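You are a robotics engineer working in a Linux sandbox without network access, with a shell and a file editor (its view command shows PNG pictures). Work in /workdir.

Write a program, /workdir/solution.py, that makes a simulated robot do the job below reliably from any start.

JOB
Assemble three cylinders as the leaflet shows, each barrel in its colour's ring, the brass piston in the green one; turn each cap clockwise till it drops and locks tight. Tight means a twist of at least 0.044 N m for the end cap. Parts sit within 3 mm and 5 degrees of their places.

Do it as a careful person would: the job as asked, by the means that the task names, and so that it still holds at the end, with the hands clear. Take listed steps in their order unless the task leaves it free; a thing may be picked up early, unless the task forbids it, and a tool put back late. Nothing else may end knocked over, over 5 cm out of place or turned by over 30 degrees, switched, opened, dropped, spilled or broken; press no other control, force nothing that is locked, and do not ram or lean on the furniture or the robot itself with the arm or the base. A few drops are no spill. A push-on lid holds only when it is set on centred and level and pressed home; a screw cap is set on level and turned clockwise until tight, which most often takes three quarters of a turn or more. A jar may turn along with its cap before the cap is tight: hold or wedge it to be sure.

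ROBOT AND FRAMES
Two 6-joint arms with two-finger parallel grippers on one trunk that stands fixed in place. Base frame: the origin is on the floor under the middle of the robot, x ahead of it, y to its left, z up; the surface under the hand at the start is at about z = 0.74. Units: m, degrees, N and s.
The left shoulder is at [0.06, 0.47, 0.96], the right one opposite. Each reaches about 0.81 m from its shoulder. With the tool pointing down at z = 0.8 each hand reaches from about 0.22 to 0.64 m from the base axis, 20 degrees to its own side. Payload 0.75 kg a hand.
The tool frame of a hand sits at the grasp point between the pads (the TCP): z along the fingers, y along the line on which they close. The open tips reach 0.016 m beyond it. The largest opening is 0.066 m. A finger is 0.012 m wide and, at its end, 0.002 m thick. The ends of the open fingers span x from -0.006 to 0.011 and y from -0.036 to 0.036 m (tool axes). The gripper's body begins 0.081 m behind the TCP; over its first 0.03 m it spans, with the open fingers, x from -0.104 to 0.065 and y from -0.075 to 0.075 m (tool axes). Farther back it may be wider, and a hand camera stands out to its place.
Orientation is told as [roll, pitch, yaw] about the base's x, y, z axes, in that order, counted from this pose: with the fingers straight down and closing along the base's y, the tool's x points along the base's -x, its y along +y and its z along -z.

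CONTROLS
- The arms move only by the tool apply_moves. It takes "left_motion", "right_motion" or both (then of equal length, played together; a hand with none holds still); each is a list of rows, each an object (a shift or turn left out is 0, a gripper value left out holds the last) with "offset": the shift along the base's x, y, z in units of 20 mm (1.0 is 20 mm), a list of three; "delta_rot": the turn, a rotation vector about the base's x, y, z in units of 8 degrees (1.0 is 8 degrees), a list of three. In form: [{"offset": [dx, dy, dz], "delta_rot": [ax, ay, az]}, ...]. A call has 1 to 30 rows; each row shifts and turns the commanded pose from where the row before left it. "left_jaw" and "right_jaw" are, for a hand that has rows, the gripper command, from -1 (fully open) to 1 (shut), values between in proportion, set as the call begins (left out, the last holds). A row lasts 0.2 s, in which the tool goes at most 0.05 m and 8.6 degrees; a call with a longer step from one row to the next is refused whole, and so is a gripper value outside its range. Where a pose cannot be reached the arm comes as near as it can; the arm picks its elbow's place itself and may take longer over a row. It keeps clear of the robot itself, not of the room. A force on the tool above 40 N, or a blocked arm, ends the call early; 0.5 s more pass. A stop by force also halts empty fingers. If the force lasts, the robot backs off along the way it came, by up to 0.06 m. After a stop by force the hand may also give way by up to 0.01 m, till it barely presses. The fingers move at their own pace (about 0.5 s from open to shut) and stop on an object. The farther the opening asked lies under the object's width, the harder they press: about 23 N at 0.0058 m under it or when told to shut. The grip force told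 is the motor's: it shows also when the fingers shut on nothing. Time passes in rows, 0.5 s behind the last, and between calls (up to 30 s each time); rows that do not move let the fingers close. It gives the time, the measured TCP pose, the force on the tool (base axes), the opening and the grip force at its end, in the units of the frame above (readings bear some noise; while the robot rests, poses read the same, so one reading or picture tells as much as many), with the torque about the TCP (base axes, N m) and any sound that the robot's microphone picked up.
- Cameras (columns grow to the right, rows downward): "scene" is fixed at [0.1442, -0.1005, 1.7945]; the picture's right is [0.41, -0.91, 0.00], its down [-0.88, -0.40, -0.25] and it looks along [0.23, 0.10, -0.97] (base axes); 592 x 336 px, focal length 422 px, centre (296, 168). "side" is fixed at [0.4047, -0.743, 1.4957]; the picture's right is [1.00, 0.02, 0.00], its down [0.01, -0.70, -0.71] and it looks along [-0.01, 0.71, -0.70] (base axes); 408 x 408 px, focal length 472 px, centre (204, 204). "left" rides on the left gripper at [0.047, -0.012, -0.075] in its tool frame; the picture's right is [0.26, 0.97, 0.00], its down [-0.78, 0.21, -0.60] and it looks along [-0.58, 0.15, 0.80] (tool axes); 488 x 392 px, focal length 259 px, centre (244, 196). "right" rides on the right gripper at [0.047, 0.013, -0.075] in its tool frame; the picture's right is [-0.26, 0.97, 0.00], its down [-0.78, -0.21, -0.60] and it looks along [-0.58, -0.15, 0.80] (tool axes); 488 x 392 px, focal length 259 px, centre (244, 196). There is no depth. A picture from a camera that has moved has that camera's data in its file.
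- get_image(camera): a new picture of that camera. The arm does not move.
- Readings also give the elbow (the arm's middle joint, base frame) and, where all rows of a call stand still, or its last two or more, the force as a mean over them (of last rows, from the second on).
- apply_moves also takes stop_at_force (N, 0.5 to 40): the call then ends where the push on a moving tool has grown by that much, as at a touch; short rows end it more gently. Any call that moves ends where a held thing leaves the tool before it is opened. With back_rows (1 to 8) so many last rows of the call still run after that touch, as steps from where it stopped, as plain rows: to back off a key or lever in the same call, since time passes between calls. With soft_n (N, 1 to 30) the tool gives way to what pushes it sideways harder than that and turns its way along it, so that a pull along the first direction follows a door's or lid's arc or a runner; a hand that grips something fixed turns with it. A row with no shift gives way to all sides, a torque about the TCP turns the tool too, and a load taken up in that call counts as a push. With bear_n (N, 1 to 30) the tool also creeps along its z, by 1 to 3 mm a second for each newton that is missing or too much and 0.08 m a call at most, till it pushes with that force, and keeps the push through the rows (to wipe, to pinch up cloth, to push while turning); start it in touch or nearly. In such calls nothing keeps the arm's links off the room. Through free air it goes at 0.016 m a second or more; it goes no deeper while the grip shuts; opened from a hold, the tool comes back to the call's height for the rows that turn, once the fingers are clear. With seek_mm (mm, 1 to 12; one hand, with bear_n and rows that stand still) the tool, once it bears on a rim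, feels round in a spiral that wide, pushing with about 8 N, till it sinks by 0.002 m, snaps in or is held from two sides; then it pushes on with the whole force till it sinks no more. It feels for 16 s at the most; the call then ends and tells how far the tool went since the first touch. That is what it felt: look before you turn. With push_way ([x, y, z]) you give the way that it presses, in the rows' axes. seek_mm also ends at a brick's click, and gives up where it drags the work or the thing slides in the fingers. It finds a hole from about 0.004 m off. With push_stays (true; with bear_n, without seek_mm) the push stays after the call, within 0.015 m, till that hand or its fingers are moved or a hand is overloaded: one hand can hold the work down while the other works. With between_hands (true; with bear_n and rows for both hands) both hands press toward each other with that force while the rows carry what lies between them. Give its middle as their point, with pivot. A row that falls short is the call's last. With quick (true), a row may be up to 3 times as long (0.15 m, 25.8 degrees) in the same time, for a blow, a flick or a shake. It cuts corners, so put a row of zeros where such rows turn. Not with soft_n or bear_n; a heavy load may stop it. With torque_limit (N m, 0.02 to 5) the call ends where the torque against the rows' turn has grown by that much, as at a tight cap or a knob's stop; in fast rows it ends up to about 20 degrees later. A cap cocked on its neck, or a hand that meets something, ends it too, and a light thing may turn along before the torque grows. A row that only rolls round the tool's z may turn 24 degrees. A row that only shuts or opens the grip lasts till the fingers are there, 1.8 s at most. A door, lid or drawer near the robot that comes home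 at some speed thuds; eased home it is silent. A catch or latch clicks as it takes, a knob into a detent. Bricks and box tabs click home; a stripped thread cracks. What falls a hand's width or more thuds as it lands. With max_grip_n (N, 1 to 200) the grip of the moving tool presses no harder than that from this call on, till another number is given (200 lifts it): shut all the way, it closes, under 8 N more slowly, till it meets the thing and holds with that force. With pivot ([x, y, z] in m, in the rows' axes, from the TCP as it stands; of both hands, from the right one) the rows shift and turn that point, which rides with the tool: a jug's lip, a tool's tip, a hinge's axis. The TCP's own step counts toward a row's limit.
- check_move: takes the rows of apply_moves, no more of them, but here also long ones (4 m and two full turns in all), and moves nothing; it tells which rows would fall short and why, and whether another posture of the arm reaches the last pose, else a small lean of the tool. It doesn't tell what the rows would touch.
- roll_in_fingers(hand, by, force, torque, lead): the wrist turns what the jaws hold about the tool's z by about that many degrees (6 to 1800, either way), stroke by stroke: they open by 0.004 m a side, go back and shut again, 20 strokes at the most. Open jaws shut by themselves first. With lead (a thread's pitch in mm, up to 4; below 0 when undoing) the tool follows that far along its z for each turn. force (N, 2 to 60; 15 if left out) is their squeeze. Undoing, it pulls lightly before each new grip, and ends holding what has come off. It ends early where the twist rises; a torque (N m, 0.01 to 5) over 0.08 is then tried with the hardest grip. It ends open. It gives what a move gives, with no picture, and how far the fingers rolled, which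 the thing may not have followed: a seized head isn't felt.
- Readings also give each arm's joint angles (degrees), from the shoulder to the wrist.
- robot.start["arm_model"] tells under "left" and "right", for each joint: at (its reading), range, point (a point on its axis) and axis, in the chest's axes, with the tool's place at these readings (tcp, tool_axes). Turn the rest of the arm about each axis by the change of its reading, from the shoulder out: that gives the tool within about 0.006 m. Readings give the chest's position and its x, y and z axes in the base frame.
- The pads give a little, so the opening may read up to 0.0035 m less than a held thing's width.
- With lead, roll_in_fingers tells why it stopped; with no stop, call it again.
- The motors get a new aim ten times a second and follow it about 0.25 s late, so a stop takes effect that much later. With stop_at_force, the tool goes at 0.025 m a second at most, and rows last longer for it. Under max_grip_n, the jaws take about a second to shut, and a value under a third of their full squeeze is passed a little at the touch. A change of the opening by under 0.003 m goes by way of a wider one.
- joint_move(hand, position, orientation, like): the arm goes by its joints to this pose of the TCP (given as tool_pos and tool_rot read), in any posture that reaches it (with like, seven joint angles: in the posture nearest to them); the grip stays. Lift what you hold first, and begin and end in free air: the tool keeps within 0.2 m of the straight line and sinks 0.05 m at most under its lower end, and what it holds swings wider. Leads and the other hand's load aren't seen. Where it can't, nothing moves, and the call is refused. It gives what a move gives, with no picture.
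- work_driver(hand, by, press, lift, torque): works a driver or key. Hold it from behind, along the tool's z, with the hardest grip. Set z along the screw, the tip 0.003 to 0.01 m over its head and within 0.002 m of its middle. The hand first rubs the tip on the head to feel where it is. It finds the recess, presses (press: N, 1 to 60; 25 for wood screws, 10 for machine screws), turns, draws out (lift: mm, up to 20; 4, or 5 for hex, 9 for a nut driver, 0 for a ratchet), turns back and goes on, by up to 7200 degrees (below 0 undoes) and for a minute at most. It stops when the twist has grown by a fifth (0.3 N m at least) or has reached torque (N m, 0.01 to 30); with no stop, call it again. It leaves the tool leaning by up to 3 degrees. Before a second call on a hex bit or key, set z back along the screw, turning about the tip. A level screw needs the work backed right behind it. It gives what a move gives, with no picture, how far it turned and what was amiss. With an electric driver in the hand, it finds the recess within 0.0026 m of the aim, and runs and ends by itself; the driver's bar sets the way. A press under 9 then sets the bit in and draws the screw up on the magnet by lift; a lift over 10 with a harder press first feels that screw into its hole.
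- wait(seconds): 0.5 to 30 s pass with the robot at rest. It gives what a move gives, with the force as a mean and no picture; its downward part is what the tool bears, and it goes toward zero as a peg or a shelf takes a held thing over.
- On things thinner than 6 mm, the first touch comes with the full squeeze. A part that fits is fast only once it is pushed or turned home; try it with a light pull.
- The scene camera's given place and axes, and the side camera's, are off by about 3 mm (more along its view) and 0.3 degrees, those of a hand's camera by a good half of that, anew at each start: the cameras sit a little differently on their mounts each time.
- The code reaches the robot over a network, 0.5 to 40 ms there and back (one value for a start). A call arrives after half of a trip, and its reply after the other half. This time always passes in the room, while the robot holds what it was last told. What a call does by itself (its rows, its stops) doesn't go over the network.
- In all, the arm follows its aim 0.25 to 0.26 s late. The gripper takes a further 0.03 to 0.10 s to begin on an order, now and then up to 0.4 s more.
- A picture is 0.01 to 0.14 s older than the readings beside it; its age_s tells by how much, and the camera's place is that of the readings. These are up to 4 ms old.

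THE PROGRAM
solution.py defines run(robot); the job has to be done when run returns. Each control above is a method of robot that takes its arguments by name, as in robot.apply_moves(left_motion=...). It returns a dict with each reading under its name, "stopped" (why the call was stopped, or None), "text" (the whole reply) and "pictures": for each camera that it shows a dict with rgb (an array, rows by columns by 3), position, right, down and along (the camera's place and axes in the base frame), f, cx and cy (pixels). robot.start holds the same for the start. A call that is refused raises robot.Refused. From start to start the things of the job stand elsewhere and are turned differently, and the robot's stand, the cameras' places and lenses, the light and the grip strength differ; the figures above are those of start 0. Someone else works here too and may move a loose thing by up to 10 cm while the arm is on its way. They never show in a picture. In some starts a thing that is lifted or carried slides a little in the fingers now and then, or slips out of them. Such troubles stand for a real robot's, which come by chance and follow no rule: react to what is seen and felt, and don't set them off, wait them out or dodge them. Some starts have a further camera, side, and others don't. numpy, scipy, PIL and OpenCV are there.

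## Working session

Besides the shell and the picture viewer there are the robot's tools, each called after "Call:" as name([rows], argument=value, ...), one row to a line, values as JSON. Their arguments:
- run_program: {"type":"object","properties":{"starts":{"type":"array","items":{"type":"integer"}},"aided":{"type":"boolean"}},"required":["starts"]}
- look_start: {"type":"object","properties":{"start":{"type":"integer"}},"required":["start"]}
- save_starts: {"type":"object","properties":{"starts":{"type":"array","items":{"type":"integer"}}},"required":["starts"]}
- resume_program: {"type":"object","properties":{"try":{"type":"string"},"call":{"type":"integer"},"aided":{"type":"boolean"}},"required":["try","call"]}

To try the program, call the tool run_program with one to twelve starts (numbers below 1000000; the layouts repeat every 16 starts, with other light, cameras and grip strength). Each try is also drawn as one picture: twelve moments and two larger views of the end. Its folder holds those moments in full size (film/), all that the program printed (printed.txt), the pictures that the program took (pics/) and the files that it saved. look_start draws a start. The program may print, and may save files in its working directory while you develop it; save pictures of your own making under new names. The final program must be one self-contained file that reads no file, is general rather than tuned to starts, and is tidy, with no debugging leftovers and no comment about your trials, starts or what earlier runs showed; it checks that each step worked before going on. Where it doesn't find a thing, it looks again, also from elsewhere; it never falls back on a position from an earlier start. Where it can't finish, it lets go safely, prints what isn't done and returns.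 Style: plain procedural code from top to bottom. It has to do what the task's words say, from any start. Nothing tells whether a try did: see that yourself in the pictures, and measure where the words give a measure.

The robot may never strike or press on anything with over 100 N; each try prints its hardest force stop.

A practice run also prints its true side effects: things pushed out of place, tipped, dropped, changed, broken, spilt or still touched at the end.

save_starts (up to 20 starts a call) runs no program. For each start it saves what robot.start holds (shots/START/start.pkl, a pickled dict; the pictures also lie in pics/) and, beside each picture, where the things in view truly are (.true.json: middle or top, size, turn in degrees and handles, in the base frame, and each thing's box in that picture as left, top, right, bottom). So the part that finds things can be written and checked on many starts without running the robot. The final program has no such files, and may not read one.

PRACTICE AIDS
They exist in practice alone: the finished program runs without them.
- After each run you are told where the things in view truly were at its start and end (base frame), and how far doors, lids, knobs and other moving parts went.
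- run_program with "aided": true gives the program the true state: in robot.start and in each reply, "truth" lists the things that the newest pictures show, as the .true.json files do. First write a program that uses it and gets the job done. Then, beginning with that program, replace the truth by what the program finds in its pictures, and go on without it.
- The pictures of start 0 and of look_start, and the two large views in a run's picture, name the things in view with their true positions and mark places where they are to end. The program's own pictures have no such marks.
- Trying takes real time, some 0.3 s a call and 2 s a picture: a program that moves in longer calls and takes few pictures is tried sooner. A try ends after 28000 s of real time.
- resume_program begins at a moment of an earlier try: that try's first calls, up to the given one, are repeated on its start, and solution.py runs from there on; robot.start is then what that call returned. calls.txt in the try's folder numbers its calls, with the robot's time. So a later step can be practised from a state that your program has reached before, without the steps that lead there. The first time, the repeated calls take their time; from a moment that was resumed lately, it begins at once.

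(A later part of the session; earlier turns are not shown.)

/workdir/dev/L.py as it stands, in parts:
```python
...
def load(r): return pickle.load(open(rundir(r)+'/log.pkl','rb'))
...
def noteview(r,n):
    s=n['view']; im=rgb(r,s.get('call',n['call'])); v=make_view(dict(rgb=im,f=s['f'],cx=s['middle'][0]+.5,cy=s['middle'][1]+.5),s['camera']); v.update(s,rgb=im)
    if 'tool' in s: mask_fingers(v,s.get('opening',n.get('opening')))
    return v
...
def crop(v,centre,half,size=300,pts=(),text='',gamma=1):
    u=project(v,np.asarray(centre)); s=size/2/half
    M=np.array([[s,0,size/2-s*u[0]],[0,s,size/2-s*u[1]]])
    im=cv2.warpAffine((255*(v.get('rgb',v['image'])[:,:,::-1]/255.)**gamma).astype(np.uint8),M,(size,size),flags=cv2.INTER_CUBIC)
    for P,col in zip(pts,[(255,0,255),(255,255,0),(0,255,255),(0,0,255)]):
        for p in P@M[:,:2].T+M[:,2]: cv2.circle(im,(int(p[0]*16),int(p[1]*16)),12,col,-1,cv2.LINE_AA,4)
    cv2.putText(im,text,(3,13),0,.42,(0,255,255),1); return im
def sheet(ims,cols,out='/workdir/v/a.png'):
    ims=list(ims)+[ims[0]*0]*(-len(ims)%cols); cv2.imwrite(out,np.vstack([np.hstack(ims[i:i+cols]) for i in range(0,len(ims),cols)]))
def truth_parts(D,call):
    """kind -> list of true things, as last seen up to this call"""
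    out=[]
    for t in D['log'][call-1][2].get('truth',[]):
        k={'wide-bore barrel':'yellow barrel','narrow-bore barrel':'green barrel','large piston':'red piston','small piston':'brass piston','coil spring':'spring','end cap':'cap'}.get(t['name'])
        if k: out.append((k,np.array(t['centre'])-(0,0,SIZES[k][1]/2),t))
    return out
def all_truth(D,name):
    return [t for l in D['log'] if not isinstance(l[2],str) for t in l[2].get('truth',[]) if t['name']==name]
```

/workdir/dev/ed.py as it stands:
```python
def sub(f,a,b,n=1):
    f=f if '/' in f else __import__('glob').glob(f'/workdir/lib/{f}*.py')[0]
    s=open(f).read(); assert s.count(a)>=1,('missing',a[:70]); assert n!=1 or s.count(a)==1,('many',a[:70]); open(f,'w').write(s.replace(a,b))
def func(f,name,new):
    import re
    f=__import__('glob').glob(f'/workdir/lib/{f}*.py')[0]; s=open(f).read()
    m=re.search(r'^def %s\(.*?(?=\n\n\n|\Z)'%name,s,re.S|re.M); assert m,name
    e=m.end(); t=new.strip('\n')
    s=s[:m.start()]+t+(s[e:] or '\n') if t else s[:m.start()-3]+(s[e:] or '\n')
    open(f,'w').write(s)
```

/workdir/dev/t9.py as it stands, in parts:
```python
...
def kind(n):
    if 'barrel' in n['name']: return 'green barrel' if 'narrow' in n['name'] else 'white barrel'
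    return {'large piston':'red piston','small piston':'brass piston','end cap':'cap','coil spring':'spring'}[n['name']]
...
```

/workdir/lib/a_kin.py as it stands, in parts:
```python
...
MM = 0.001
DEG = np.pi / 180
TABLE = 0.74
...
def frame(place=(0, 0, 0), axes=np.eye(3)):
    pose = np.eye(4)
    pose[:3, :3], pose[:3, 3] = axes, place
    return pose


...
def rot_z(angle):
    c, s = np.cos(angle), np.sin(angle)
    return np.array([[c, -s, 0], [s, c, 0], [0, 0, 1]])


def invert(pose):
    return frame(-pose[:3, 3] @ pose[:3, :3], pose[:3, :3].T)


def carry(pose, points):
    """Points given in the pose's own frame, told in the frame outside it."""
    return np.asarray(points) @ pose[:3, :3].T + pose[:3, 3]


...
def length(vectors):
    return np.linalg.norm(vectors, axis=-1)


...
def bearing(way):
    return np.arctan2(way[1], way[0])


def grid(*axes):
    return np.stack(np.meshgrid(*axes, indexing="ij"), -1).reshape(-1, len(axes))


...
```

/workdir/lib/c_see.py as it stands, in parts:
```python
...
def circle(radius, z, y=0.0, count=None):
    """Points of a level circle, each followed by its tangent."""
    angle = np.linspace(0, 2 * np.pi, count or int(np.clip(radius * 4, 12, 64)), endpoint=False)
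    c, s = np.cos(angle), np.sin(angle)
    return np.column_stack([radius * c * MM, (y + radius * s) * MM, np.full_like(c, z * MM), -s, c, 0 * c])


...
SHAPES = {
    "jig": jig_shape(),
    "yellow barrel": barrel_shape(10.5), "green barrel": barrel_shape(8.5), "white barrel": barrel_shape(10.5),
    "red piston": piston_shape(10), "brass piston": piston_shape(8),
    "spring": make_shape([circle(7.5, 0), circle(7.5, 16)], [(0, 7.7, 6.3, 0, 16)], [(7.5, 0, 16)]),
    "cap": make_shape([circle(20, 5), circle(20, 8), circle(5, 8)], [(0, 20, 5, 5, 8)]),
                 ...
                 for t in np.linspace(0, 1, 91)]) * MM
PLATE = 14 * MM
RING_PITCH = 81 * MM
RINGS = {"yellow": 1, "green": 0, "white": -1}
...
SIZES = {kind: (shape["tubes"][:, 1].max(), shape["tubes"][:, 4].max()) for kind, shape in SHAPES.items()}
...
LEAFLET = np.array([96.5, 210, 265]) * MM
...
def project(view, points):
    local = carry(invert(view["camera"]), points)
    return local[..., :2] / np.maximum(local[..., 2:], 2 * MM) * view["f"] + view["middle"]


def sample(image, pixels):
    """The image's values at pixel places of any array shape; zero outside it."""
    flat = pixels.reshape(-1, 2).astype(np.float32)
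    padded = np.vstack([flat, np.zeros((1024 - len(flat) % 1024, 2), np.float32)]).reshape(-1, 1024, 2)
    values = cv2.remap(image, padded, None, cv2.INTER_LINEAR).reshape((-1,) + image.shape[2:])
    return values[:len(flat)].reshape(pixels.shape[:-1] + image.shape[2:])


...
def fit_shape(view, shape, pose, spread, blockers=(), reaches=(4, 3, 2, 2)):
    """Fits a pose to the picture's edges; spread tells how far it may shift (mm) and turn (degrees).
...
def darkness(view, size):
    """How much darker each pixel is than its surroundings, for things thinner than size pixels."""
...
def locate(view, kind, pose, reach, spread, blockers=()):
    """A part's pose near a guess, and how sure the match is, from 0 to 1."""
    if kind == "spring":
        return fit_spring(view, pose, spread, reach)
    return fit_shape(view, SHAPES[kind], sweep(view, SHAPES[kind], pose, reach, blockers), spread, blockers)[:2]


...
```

```bash
cd /workdir/dev && python3 - <<'EOF'
from ed import *
func('c','colour_map',''); func('c','find_jig','')
EOF
cat > ../lib/d_find.py <<'EOF'


# ---------------------------------------------------------------- finding things

CELL = 2 * MM
FIELD = np.stack(np.meshgrid(np.arange(0.14, 0.86, CELL), np.arange(-0.56, 0.56, CELL), [TABLE], indexing="ij"),
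                 -1)[:, :, 0]
# Hue in degrees, narrowness, and the saturation at which a colour counts fully.
COLOURS = {"red": (-7, 2, 0.5), "cap": (51, 3, 0.4), "brass": (65, 1.2, 0.15), "yellow": (83, 2.5, 0.3),
           "green": (154, 1.5, 0.3), "mat": (-139, 1, 0.12)}


def colour_map(view, colour):
    """How much each pixel looks like the colour, from 0 to 1."""
    if "tint" not in view:
        r, g, b = np.log(view["image"] + 8).transpose(2, 0, 1)
        view["tint"] = r - g + 1j * (g - b)
    if colour not in view:
        if colour == "white":
            value = np.minimum((0.22 - abs(view["tint"])) / 0.08, (view["image"][..., 1] - 100) / 40)
        else:
            hue, narrowness, full = COLOURS[colour]
            tint = view["tint"] * np.complex64(np.exp(-1j * hue * DEG))
            value = (tint.real - narrowness * abs(tint.imag)) / full
        view[colour] = np.clip(value, 0, 1) * view["clear"]
    return view[colour]


def zone_kernel(*zones):
    """A filter for maps of the field that adds up the means of round zones (weight, inner, outer radius)."""
    half = int(max(zone[2] for zone in zones) / CELL) + 1
    radius = np.hypot(*np.mgrid[-half:half + 1, -half:half + 1]) * CELL
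    masks = [(weight, (radius >= inner) & (radius < outer)) for weight, inner, outer in zones]
    return sum(weight * mask / mask.sum() for weight, mask in masks)


def find_jig(view):
    """The jig's pose, from a green and a yellow ring one pitch apart, or None."""
    pixels = project(view, FIELD + (0, 0, PLATE + 7 * MM))
    kernel = zone_kernel((1, 20 * MM, 28 * MM), (-1, 0, 15 * MM), (-1, 32 * MM, 36 * MM))
    green, yellow = (cv2.filter2D(np.sqrt(sample(colour_map(view, colour), pixels)), -1, kernel).ravel()
                     for colour in ("green", "yellow"))
    places = FIELD.reshape(-1, 3) + (0, 0, PLATE)
    middle = places[green.argmax()]
    yellow *= abs(length(places - middle) - RING_PITCH) < 8 * MM
    if green.max() < 0.25 or yellow.max() < 0.15:
        return None
    return frame(middle, rot_z(bearing(places[yellow.argmax()] - middle) - np.pi / 2))


def find_leaflet(views, jig):
    """The leaflet's pose, as that of the white sheet that stands out best against the mat."""
    depth, width, height = LEAFLET
    slope = np.array([[depth, 0, height] / np.hypot(depth, height), [0, 1, 0]])
    best = np.array([jig[0, 3] + 0.3, jig[1, 3], 0])
    for pitch, count in ((16 * MM, 12), (6 * MM, 4), (3 * MM, 3)):
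        border = [np.vstack([grid([inset], np.linspace(-0.95, 0.95, 16) * width),
                             grid(np.linspace(0.02, 0.15, 8), [inset - width, width - inset])]) @ slope - (depth, 0, 0)
                  for inset in (pitch + 2 * MM, -pitch - 2 * MM)]
        steps = np.arange(-count, count + 1) * pitch
        places = grid(best[0] + steps, best[1] + steps, [TABLE])
        turns = best[2] + steps / width * 0.7
        score = np.zeros((len(turns), len(places)))
        for view, (i, turn) in itertools.product(views, enumerate(turns)):
            contrast = colour_map(view, "white") - colour_map(view, "mat")
            inside, outside = (sample(contrast, project(view, points @ rot_z(turn).T + places[:, None])).sum(1)
                               for points in border)
            score[i] += inside - outside
        i, j = np.unravel_index(score.argmax(), score.shape)
        best = np.r_[places[j, :2], turns[i]]
    return frame((*best[:2], TABLE), rot_z(best[2]))


def cover(view, mask, points, border=1):
    """Blanks in a mask of the picture all that lies among these points."""
    hull = cv2.convexHull(np.round(np.clip(project(view, points), -20000, 20000)).astype(np.int32))
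    cv2.fillConvexPoly(mask, hull, 0)
    cv2.polylines(mask, [hull], True, 0, border)


def likeness(view, kind):
    """How much each pixel looks like a part of this kind, from 0 to 1."""
    size = 4 * int(2 * view["f"] * MM / (view["camera"][2, 3] - TABLE)) + 7
    if kind == "spring":
        others = sum(colour_map(view, colour) for colour in ("red", "cap", "brass", "green", "white"))
        lit = cv2.morphologyEx(view["image"][..., 2], cv2.MORPH_CLOSE, np.ones((size, size))) > 65
        return np.clip(4 * darkness(view, size) - 0.15, 0, 1) * lit * np.clip(1 - cv2.blur(others, (size, size)), 0.3, 1)
    if kind == "white barrel":
        white = cv2.morphologyEx(colour_map(view, "white"), cv2.MORPH_CLOSE, np.ones((size, size)))
        return white * np.clip(8 * darkness(view, size), 0, 1.5)
    return colour_map(view, kind.split()[0])


def ground(world, kind, place):
    """The height at which a part would stand here."""
    if np.all(abs(carry(invert(world["jig"]), place)[:2]) < (0.04, 0.126)):
        return TABLE + PLATE
    return TABLE + STAND * (kind == "cap")


def colour_fits(view, kind, pose):
    """Whether the part's top has its colour, and the colour ends round it."""
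    if kind == "spring":
        return True
    radius, height = np.array(SIZES[kind]) / MM
    face = circle(radius - 2, 4.2) if "piston" in kind else circle(18.8, height)
    points = carry(pose, face[:, :3])
    inside = sample(colour_map(view, kind.split()[0]), project(view, points)).sum()
    return inside > 0.45 * sample(view["clear"], project(view, points)).sum()


def spot_parts(world, view, kind):
    """The loose parts of one kind that a view seems to show."""
    radius, height = SIZES[kind]
    marks = likeness(view, kind).astype(np.float32)
    cover(view, marks, carry(world["leaflet"], LEAFLET * [(x, y, 1 - abs(x)) for x in (-1, 0, 1) for y in (-1, 1)]))
    for part in world["fitted"]:
        cover(view, marks, carry(part["pose"], SHAPES[part["kind"]]["edges"][:, :3]), 3)
    middle = FIELD + (0, 0, STAND * (kind == "cap") + height * (0.3 if "piston" in kind else 0.6))
    kernel = zone_kernel((1, 0, radius), (-1.5, radius + 7 * MM, radius + 13 * MM))
    response = cv2.filter2D(sample(marks, project(view, middle)), -1, kernel)
    eye = view["camera"][:3, 3]
    response *= (length(FIELD - world["jig"][:3, 3]) < 0.46) & (length(FIELD - eye) < 1.6 * (eye[2] - TABLE))
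    peaks = (response > 0.2) & (response == cv2.dilate(response, np.ones((15, 15))))
    parts = []
    for place in middle[peaks][np.argsort(-response[peaks])][:7]:
        guess = frame((*place[:2], ground(world, kind, place)))
        pose, score = locate(view, kind, guess, 5 * MM, (4, 4, 1, 1, 1, 0.1))
        if colour_fits(view, kind, pose):
            parts.append({"kind": kind, "pose": pose, "score": score, "range": length(place - eye)})
            parts[-1]["resp"] = response[tuple(np.round((place[:2] - FIELD[0, 0, :2]) / CELL).astype(int))]  #D
    return parts
EOF
python3 - <<'EOF'
from ed import *
sub('c','PLATE = 14 * MM\n','PLATE, STAND = 14 * MM, 20 * MM\n')
EOF
cat > t12.py <<'EOF'
from L import *
import time
for r in sorted(glob.glob('../runs/020*')+glob.glob('../runs/019*')):
    D=load(r); V=[noteview(r,n) for n in D['notes'] if n['tag'] in('scene','high')]
    J=find_jig(V[0]); s=0
    if J is not None: J,s,_=fit_shape(V[0],SHAPES['jig'],J,(5,5,.1,.01,.01,3),reaches=(3,2,2))
    t=all_truth(D,'leaflet')[0]; o=[]; J2=J if J is not None else find_jig(V[1])
    for vs in ([V[0]],V[:2],V[1:]):
        t0=time.time(); P=find_leaflet(vs,J2); o.append(np.round(np.r_[(P[:2,3]-t['centre'][:2])*1000,bearing(P[:,0])/DEG-90-t['yaw']]))
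    print(r[-7:],None if J is None else (J[:2,3]*1000,round(bearing(J[:,0])/DEG,1),round(s,2)),[int(find_jig(v) is not None) for v in V[1:]],*o,round(time.time()-t0,1))
EOF
python3 t12.py | sed 's/np.float64//g; s/array//'
```

```text
_start5 (([423.42,  19.14]), (0.3), (0.83)) [1, 0, 0, 1, 0, 1] [ 16. 114.  -1.] [ 7. 12.  0.] [ 4.  8. -0.] 0.6
start16 (([465.64, -81.1 ]), (0.2), (0.82)) [1, 0, 1, 1, 0, 1] [-1. -0. -0.] [-1. -0. -0.] [ 12. -14.  -2.] 0.5
start17 (([520.52, -74.04]), (0.0), (0.84)) [1, 0, 1, 0, 0, 1] [ 1.  3. -0.] [ 1.  6. -0.] [-9. -5.  1.] 0.5
start18 (([468.99,  24.34]), (-0.1), (0.79)) [1, 0, 1, 1, 0, 1] [3. 5. 0.] [3. 5. 0.] [-0. 11.  0.] 0.6
start19 (([417.62, -84.09]), (-0.2), (0.8)) [1, 0, 1, 1, 0, 0] [ 5. 92. -1.] [  2. 101.   1.] [ -1. -12.   1.] 0.8
start20 (([468.2 ,  17.85]), (0.2), (0.85)) [1, 0, 1, 1, 0, 1] [-2. -1.  1.] [-2. -1.  1.] [ 7.  1. -1.] 0.5
start22 None [1, 0, 1, 1, 0, 1] [ 4. -7.  2.] [ 4. -7.  2.] [-18.  -2.   4.] 0.5
start23 (([ 368.95, -130.16]), (-0.1), (0.97)) [1, 0, 0, 1, 1, 0] [ 1. -0.  1.] [ 1. -0.  1.] [-15. -13.   2.] 0.5
start24 (([469.07, -32.01]), (0.2), (0.83)) [1, 0, 1, 1, 0, 1] [ 0. -2.  0.] [ 0. -2.  0.] [12. 12. -0.] 0.4
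start25 (([469.01, -26.7 ]), (-0.1), (0.77)) [1, 0, 1, 1, 0, 1] [ 0. -2.  0.] [0. 1. 0.] [3. 8. 0.] 0.5
start26 (([470.56, -26.39]), (0.1), (0.84)) [1, 0, 1, 1, 0, 1] [ 3.  5. -1.] [ 3.  6. -1.] [ 3. 14.  0.] 0.6
start27 (([519.18,  67.24]), (0.1), (0.83)) [0, 0, 1, 1, 0, 0] [ 1.  1. -0.] [ 1.  1. -0.] [7. 7. 0.] 0.5
start28 (([421.45, -32.75]), (0.2), (0.82)) [1, 0, 1, 1, 0, 1] [ 5. -2. -0.] [ 8. -3.  0.] [ 9. 12. -0.] 0.4
```

```bash
cd /workdir/dev && cat > t13.py <<'EOF'
from L import *
import time
R={}; ims=[]; miss=[]; t0=time.time(); nv=0
for r in sorted(glob.glob('../runs/020*')+glob.glob('../runs/019*')):
    D=load(r); V=[noteview(r,n) for n in D['notes'] if n['tag'] in('scene','high','low')]
    J=find_jig(V[0]); J=J if J is not None else find_jig(V[1]); t=all_truth(D,'leaflet')[0]
    W=dict(jig=J,leaflet=frame((*t['centre'][:2],TABLE),rot_z((t['yaw']+90)*DEG)),fitted=[],loose=[])
    T={tuple(np.round(p,3)):(k,p) for v in V for k,p,_ in truth_parts(D,v['call'])}; best={c:0 for c in T}
    for v in V[1:]:
        nv+=1
        for kind in list(SHAPES)[1:]:
            for p in spot_parts(W,v,kind):
                c=[c for c,(k,q) in T.items() if k==kind.replace('white','yellow') and length(q[:2]-p['pose'][:2,3])<.022]
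                R.setdefault((kind,bool(c),p['range']>.28),[]).append((p['score'],p['resp']))
                if c: best[c[0]]=max(best[c[0]],p['score'])
                elif p['score']>.55: ims.append((p['score'],crop(v,p['pose'][:3,3],30,130,text=f"{kind[:5]} {p['score']:.2f} {p['resp']:.2f}")))
    miss+=[(r[-2:],T[c][0],np.array(c),round(b,2)) for c,b in best.items() if b<.65]
for k in sorted(R): a=np.array(R[k]); print(k[0],int(k[1]),'far' if k[2] else 'near',len(a),np.percentile(a[:,0],[0,10,50,90,100]),np.percentile(a[:,1],[0,10,50,90,100]))
print(*miss,sep='\n'); print((time.time()-t0)/nv,len(ims))
ims.sort(key=lambda x:-x[0]); sheet([i for _,i in ims[:40]],10)
EOF
rm -f ../v/a.png; python3 t13.py | sed 's/np.float64//g; s/array//'
```

```text
brass piston 0 near 165 [0.09 0.19 0.28 0.41 0.64] [0.22 0.35 0.5  0.67 0.96]
brass piston 0 far 351 [0.14 0.21 0.3  0.49 0.88] [0.28 0.33 0.4  0.63 1.  ]
brass piston 1 near 30 [0.2  0.62 0.83 0.91 0.95] [0.41 0.47 0.95 0.99 1.  ]
brass piston 1 far 35 [0.57 0.69 0.79 0.89 1.  ] [0.38 0.71 0.93 0.97 0.97]
cap 0 near 1 [0.9 0.9 0.9 0.9 0.9] [0.71 0.71 0.71 0.71 0.71]
cap 0 far 18 [0.18 0.29 0.83 0.92 1.  ] [0.28 0.29 0.89 0.95 0.96]
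cap 1 near 26 [0.79 0.83 0.86 0.94 0.97] [0.23 0.25 0.31 0.87 0.96]
cap 1 far 100 [0.69 0.84 0.94 1.   1.  ] [0.21 0.72 0.92 0.96 0.97]
green barrel 0 near 60 [0.11 0.23 0.32 0.41 0.97] [0.21 0.22 0.28 0.59 1.  ]
green barrel 0 far 22 [0.21 0.32 0.43 0.86 0.91] [0.2  0.21 0.3  1.   1.  ]
green barrel 1 near 32 [0.08 0.12 0.93 0.98 1.  ] [0.46 0.48 0.82 1.   1.  ]
green barrel 1 far 47 [0.29 0.48 0.9  0.94 0.96] [0.24 0.49 0.98 1.   1.  ]
red piston 0 near 1 [0.88 0.88 0.88 0.88 0.88] [0.9 0.9 0.9 0.9 0.9]
red piston 0 far 13 [0.38 0.53 0.78 0.88 0.89] [0.45 0.87 0.96 0.99 0.99]
red piston 1 near 77 [0.35 0.59 0.89 0.97 1.  ] [0.22 0.25 0.97 1.   1.  ]
red piston 1 far 82 [0.52 0.75 0.86 0.95 0.99] [0.36 0.83 0.98 1.   1.  ]
spring 0 near 513 [0.   0.19 0.32 0.48 0.87] [0.2  0.23 0.31 0.48 0.92]
spring 0 far 501 [0.   0.18 0.36 0.53 0.91] [0.2  0.24 0.38 0.61 0.78]
spring 1 near 70 [0.   0.   0.71 0.8  0.9 ] [0.27 0.42 0.62 0.73 0.83]
spring 1 far 109 [0.   0.59 0.76 0.87 0.89] [0.22 0.41 0.52 0.72 0.83]
white barrel 0 near 212 [0.07 0.11 0.18 0.34 0.65] [0.2  0.23 0.29 0.38 0.66]
white barrel 0 far 322 [0.08 0.17 0.25 0.36 0.97] [0.2  0.23 0.31 0.42 0.77]
white barrel 1 near 20 [0.33 0.35 0.95 0.98 0.99] [0.21 0.29 0.64 0.83 0.96]
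white barrel 1 far 34 [0.42 0.49 0.86 0.93 0.98] [0.23 0.6  0.76 0.92 0.95]
yellow barrel 0 near 25 [0.21 0.26 0.31 0.5  0.9 ] [0.2  0.23 0.35 0.55 0.88]
yellow barrel 0 far 27 [0.24 0.28 0.38 0.89 0.91] [0.21 0.23 0.3  0.85 0.99]
yellow barrel 1 near 21 [0.19 0.3  0.93 0.98 0.99] [0.54 0.71 0.88 1.   1.  ]
yellow barrel 1 far 33 [0.31 0.77 0.89 0.96 1.  ] [0.35 0.7  0.97 1.   1.  ]
('16', 'spring', ([ 0.65, -0.36,  0.74]), 0)
('18', 'green barrel', ([0.35, 0.07, 0.74]), 0)
('20', 'spring', ([ 0.59, -0.17,  0.74]), 0.56)
('23', 'yellow barrel', ([0.45, 0.07, 0.74]), 0)
('23', 'red piston', ([ 0.19, -0.32,  0.74]), 0)
('23', 'spring', ([ 0.26, -0.14,  0.74]), 0)
('23', 'brass piston', ([ 0.42, -0.24,  0.74]), (0.63))
('23', 'spring', ([ 0.47, -0.07,  0.74]), 0.55)
('23', 'red piston', ([ 0.26, -0.23,  0.74]), 0)
('23', 'cap', ([ 0.27, -0.33,  0.76]), 0)
('23', 'cap', ([ 0.27, -0.39,  0.76]), 0)
('23', 'cap', ([ 0.27, -0.45,  0.76]), 0)
('25', 'yellow barrel', ([0.6 , 0.34, 0.74]), (0.52))
('25', 'red piston', ([ 0.45, -0.17,  0.74]), (0.61))
('26', 'yellow barrel', ([ 0.32, -0.06,  0.74]), (0.47))
0.5718093900890141 130
```

View /workdir/v/a.png

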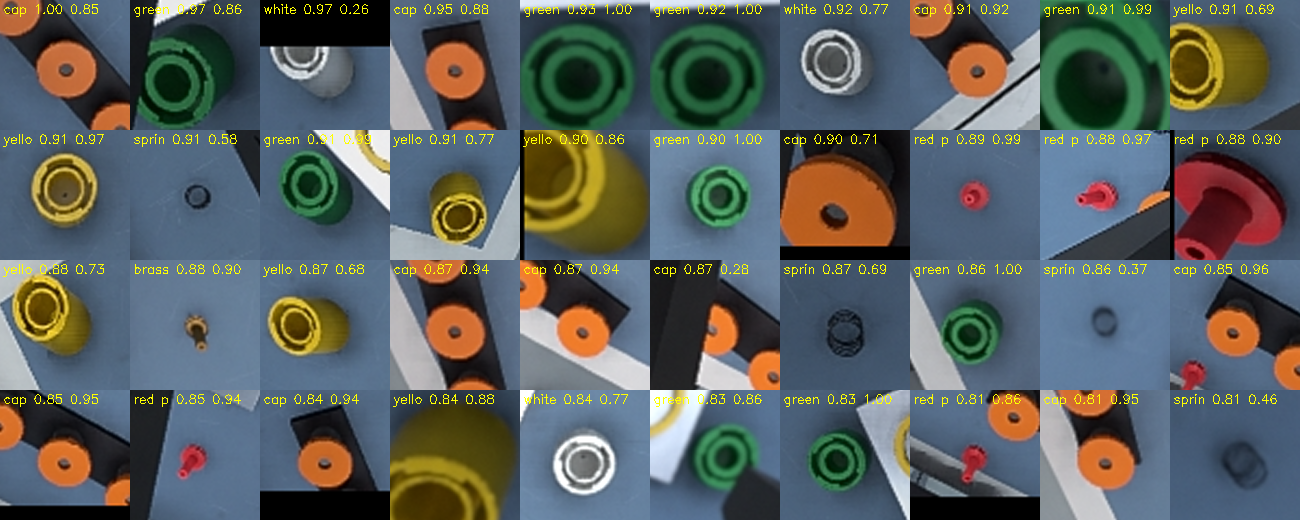

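```bash
cd /workdir; ls; wc -l lib/*.py exp/*.py dev/*.py; cat lib/a_kin.py lib/b_move.py
```

```text
build.py
dev
exp
lib
lib_old1
pics
runs
shots
solution.py
start0
v
  138 lib/a_kin.py
  122 lib/b_move.py
  334 lib/c_see.py
  132 lib/d_find.py
  142 lib/e_plan.py
   43 lib/f_survey.py
   40 exp/e1.py
   59 exp/e1run.py
   95 exp/e2.py
   21 exp/x.py
   55 dev/L.py
   52 dev/base0.py
   72 dev/devwrap.py
   10 dev/ed.py
   68 dev/fitjig.py
   18 dev/m.py
   15 dev/mont.py
   19 dev/rect.py
   13 dev/show.py
    7 dev/t1.py
   14 dev/t10.py
   21 dev/t11.py
   10 dev/t12.py
   20 dev/t13.py
   14 dev/t2.py
   15 dev/t3.py
   25 dev/t4.py
    8 dev/t5.py
   13 dev/t6.py
   45 dev/t7.py
   29 dev/t8.py
   47 dev/t9.py
   45 dev/vis0.py
 1761 total
"""Assembles three cylinders in the jig: barrels, then pistons, then springs, then bayonet caps.

Poses are 4 x 4 matrices in the base frame, lengths are metres and joint angles radians.
"""
import itertools

import cv2
import numpy as np
from scipy.spatial.transform import Rotation

MM = 0.001
DEG = np.pi / 180
TABLE = 0.74
HANDS = ("left", "right")


# ---------------------------------------------------------------- poses

def frame(place=(0, 0, 0), axes=np.eye(3)):
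    pose = np.eye(4)
    pose[:3, :3], pose[:3, 3] = axes, place
    return pose


def rot_y(angle):
    c, s = np.cos(angle), np.sin(angle)
    return np.array([[c, 0, s], [0, 1, 0], [-s, 0, c]])


def rot_z(angle):
    c, s = np.cos(angle), np.sin(angle)
    return np.array([[c, -s, 0], [s, c, 0], [0, 0, 1]])


def invert(pose):
    return frame(-pose[:3, 3] @ pose[:3, :3], pose[:3, :3].T)


def carry(pose, points):
    """Points given in the pose's own frame, told in the frame outside it."""
    return np.asarray(points) @ pose[:3, :3].T + pose[:3, 3]


def raised(pose, height):
    return frame((0, 0, height)) @ pose


def nudged(pose, step):
    """The pose shifted by step[:3] and turned on the spot by the rotation vector step[3:]."""
    return frame(pose[:3, 3] + step[:3], Rotation.from_rotvec(step[3:]).as_matrix() @ pose[:3, :3])


def step_between(a, b):
    turn = Rotation.from_matrix(b[:3, :3] @ a[:3, :3].T).as_rotvec()
    return np.concatenate([b[:3, 3] - a[:3, 3], turn])


def length(vectors):
    return np.linalg.norm(vectors, axis=-1)


def lean(pose):
    """Angle between the pose's z axis and the vertical."""
    return np.arccos(np.clip(pose[2, 2], -1, 1))


def bearing(way):
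    return np.arctan2(way[1], way[0])


def grid(*axes):
    return np.stack(np.meshgrid(*axes, indexing="ij"), -1).reshape(-1, len(axes))


# ---------------------------------------------------------------- arm model

SHOULDER = {"left": np.array([0.06, 0.47, 0.96]), "right": np.array([0.06, -0.47, 0.96])}
UPPER_ARM, FOREARM, WRIST, ELBOW_CRANK = 0.30585, 0.3, 0.1997, 11.227 * DEG
JOINT_SIGNS = {"left": np.array([-1, 1, 1, -1, 1, -1]), "right": np.ones(6)}
JOINT_LOW = np.array([-120, -70, 30, -120, 14, -170]) * DEG
JOINT_HIGH = np.array([120, 66, 160, 120, 120, 170]) * DEG
# Spread of the arm's errors: joint offsets, sag per metre of lever, shift of the stand.
ERROR_SPREAD = np.r_[np.array([2, 1, 1, 3, 2, 3]) * DEG, np.array([0.01, 1, 2, 6, 6, 0.01]) * DEG,
                     12 * MM, 12 * MM, 5 * MM]


def forward(hand, q):
    """Tool pose for the joints waist, shoulder, elbow, forearm roll, wrist pitch and wrist roll."""
    forearm = rot_z(q[0]) @ rot_y(q[1] + q[2])
    axes = forearm @ rot_z(q[3]) @ rot_y(q[4]) @ rot_z(q[5])
    upper = rot_z(q[0]) @ rot_y(q[1] + ELBOW_CRANK)
    return frame(SHOULDER[hand] + UPPER_ARM * upper[:, 2] + FOREARM * forearm[:, 2] + WRIST * axes[:, 2], axes)


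def inverse(hand, pose):
    """Joints for a tool pose; beyond reach, those of the stretched arm."""
    wrist = pose[:3, 3] - WRIST * pose[:3, 2] - SHOULDER[hand]
    bend = np.arccos(np.clip((wrist @ wrist - UPPER_ARM ** 2 - FOREARM ** 2) / (2 * UPPER_ARM * FOREARM), -1, 1))
    waist = np.arctan2(wrist[1], wrist[0])
    upper = (np.arctan2(np.hypot(*wrist[:2]), wrist[2])
             - np.arctan2(FOREARM * np.sin(bend), UPPER_ARM + FOREARM * np.cos(bend)))
    rest = (rot_z(waist) @ rot_y(upper + bend)).T @ pose[:3, :3]
    return np.array([waist, upper - ELBOW_CRANK, bend + ELBOW_CRANK, np.arctan2(rest[1, 2], rest[0, 2]),
                     np.arccos(np.clip(rest[2, 2], -1, 1)), np.arctan2(rest[2, 1], -rest[2, 0])])


def jacobian(q, point=(0, 0, 0)):
    """Shift of a point of the tool, and turn of the tool, for a unit turn of each joint."""
    waist = rot_z(q[0])
    forearm = waist @ rot_y(q[1] + q[2])
    rolled = forearm @ rot_z(q[3])
    tool = rolled @ rot_y(q[4]) @ rot_z(q[5])
    elbow = UPPER_ARM * (waist @ rot_y(q[1] + ELBOW_CRANK))[:, 2]
    wrist = elbow + FOREARM * forearm[:, 2]
    axes = np.array([waist[:, 2], waist[:, 1], waist[:, 1], forearm[:, 2], rolled[:, 1], tool[:, 2]])
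    pivots = np.array([np.zeros(3), np.zeros(3), elbow, wrist, wrist, wrist])
    return np.vstack([np.cross(axes, wrist + WRIST * tool[:, 2] + tool @ point - pivots).T, axes.T])


def joint_error(arm, q):
    return arm["errors"][:6] - arm["errors"][6:12] * jacobian(q)[2]


def true_pose(arm, q=None):
    """Where the tool truly is when its joints read q (by default, as they read now)."""
    q = arm["q"] if q is None else q
    return frame(arm["errors"][12:]) @ forward(arm["hand"], q + joint_error(arm, q))


def joints_for(arm, pose):
    """The joint readings at which the tool truly has this pose."""
    q = inverse(arm["hand"], frame(-arm["errors"][12:]) @ pose)
    return q - joint_error(arm, q - arm["errors"][:6])


def outward(arm, place):
    """Level axes whose x points from the arm's shoulder to the place."""
    return rot_z(bearing(place - SHOULDER[arm["hand"]]))


# ---------------------------------------------------------------- motion

# Half the dead band that friction gives each joint, and the joints' stiffness in N m per radian.
PLAY = np.array([0.17, 0.48, 0.28, 0.1, 0.12, 0.1]) * DEG
STIFFNESS = np.array([45, 260, 240, 60, 55, 10])
FULL_OPENING = 66 * MM
PINCH = np.array([4.2, 0, 12]) * MM


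def new_arm(robot, hand):
    arm = {"robot": robot, "hand": hand, "errors": np.zeros(len(ERROR_SPREAD)), "sightings": [],
           "side": np.zeros(6), "lag": np.zeros(6), "held": None, "parked": False}
    take_readings(arm, robot.start)
    arm["aim"] = arm["command"] = arm["q"]
    arm["mount"] = invert(forward(hand, arm["q"])) @ camera_pose(robot.start["pictures"][hand])
    return arm


def take_readings(arm, reply):
    """Notes a reply's readings; the tool pose and the joint angles are merged into one set of joints."""
    hand = arm["hand"]
    axes = Rotation.from_euler("xyz", reply[hand + "_tool_rot"], degrees=True).as_matrix() @ rot_y(np.pi)
    q = np.radians(np.delete(reply[hand + "_joint angles"], 2)) * JOINT_SIGNS[hand]
    weight = np.repeat([DEG / MM, 1], 3)
    miss = step_between(forward(hand, q), frame(reply[hand + "_tool_pos"], axes)) * weight
    system = np.vstack([jacobian(q) * weight[:, None], np.eye(6)])
    arm["q"] = q + np.linalg.lstsq(system, np.r_[miss, np.zeros(6)], rcond=None)[0]
    arm["opening"] = reply[hand + "_grip_width"]
    arm["reply"] = reply


def hold_here(arm):
    """Commands the pose that the arm has, so that its command is known again after a stop."""
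    arm["aim"], arm["side"] = arm["q"], np.zeros(6)
    arm["command"] = arm["q"] + arm["lag"]
    pose = forward(arm["hand"], arm["command"])
    angles = Rotation.from_matrix(pose[:3, :3] @ rot_y(np.pi)).as_euler("xyz", degrees=True)
    take_readings(arm, arm["robot"].joint_move(
        hand=arm["hand"], position=pose[:3, 3].tolist(), orientation=angles.tolist(),
        like=list(arm["reply"][arm["hand"] + "_joint angles"])))


def send(arm, rows, **options):
    for first in range(0, len(rows), 30):
        reply = arm["robot"].apply_moves(**{arm["hand"] + "_motion": rows[first:first + 30]}, **options)
        take_readings(arm, reply)
        if reply["stopped"]:
            hold_here(arm)
            raise RuntimeError(reply["stopped"])


def rows_between(hand, start, end):
    """Rows that lead evenly from one set of joints to another."""
    count = 1
    while True:
        poses = [forward(hand, q) for q in np.linspace(start, end, count + 1)]
        steps = np.array([step_between(a, b) for a, b in zip(poses, poses[1:])])
        excess = max(length(steps[:, :3]).max() / 0.04, length(steps[:, 3:]).max() / (8.4 * DEG))
        if excess <= 1:
            return [{"offset": (s[:3] / 0.02).tolist(), "delta_rot": (s[3:] / (8 * DEG)).tolist()} for s in steps]
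        count = int(np.ceil(count * excess))


def drive(arm, path, rest=2, push=0.0, **options):
    """Follows a list of joint readings, allowing for friction, while bearing down with push newtons."""
    rows = []
    for q, force in zip(path, np.broadcast_to(push, len(path))):
        arm["side"] = np.clip(arm["side"] + (q - arm["aim"]) / (0.02 * DEG), -1, 1)
        if force:
            arm["side"][1] = 1
        command = q + arm["lag"] + arm["side"] * PLAY - force * jacobian(q, PINCH)[2] / STIFFNESS
        rows += rows_between(arm["hand"], arm["command"], command)
        arm["aim"], arm["command"] = q, command
    send(arm, rows + [{}] * rest, **options)


def note_lag(arm):
    """In free air: learns by how much the joints trail their command."""
    arm["lag"] = np.clip(arm["command"] - arm["side"] * PLAY - arm["q"], -5 * DEG, 5 * DEG)
    arm["aim"] = arm["q"]


def line(arm, start, goal, pace):
    """Joints that lead the tool in a straight line, by pace at a time."""
    step = step_between(start, goal)
    count = int(max(length(step[:3]) / pace, length(step[3:]) / (7 * DEG))) + 1
    return [joints_for(arm, nudged(start, step * (i + 1) / count)) for i in range(count)]


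def glide(arm, goal, pace=10 * MM, **options):
    drive(arm, line(arm, true_pose(arm, arm["aim"]), goal, pace), **options)


def settle(arm, goal, across=0.9 * MM, upward=1.6 * MM, point=PINCH, tries=6):
    """In free air: trims the joints till a point of the tool is where the goal pose has it.

    The big joints move in jerks, so the last millimetre is left to the wrist.
    """
    wanted = joints_for(arm, goal)
    weight = np.array([1, 1, 0.3, 0.02, 0.02, 0.02])
    for _ in range(tries):
        note_lag(arm)
        pose = true_pose(arm)
        miss = np.r_[carry(goal, point) - carry(pose, point), step_between(pose, goal)[3:]]
        if length(miss[:2]) < across and abs(miss[2]) < upward and length(miss[3:]) < DEG + across / WRIST:
            return True
        step = wanted - arm["q"]
        free = np.array([abs(step[0]) > 0.22 * DEG, abs(miss[2]) > upward, abs(step[2]) > 0.7 * DEG, 1, 1, 1], bool)
        free[1] |= free[2]
        system = jacobian(arm["q"], point) * free * weight[:, None]
        drive(arm, [arm["q"] + 0.8 * np.linalg.lstsq(system, miss * weight, rcond=None)[0]], rest=1)
    return False


def jaw_order(arm, opening, force=200):
    return {arm["hand"] + "_jaw": float(np.clip(1 - 2 * opening / FULL_OPENING, -1, 1)), "max_grip_n": force}


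def set_jaws(arm, opening, force=200, rows=4):
    send(arm, [{}] * rows, **jaw_order(arm, opening, force))
```

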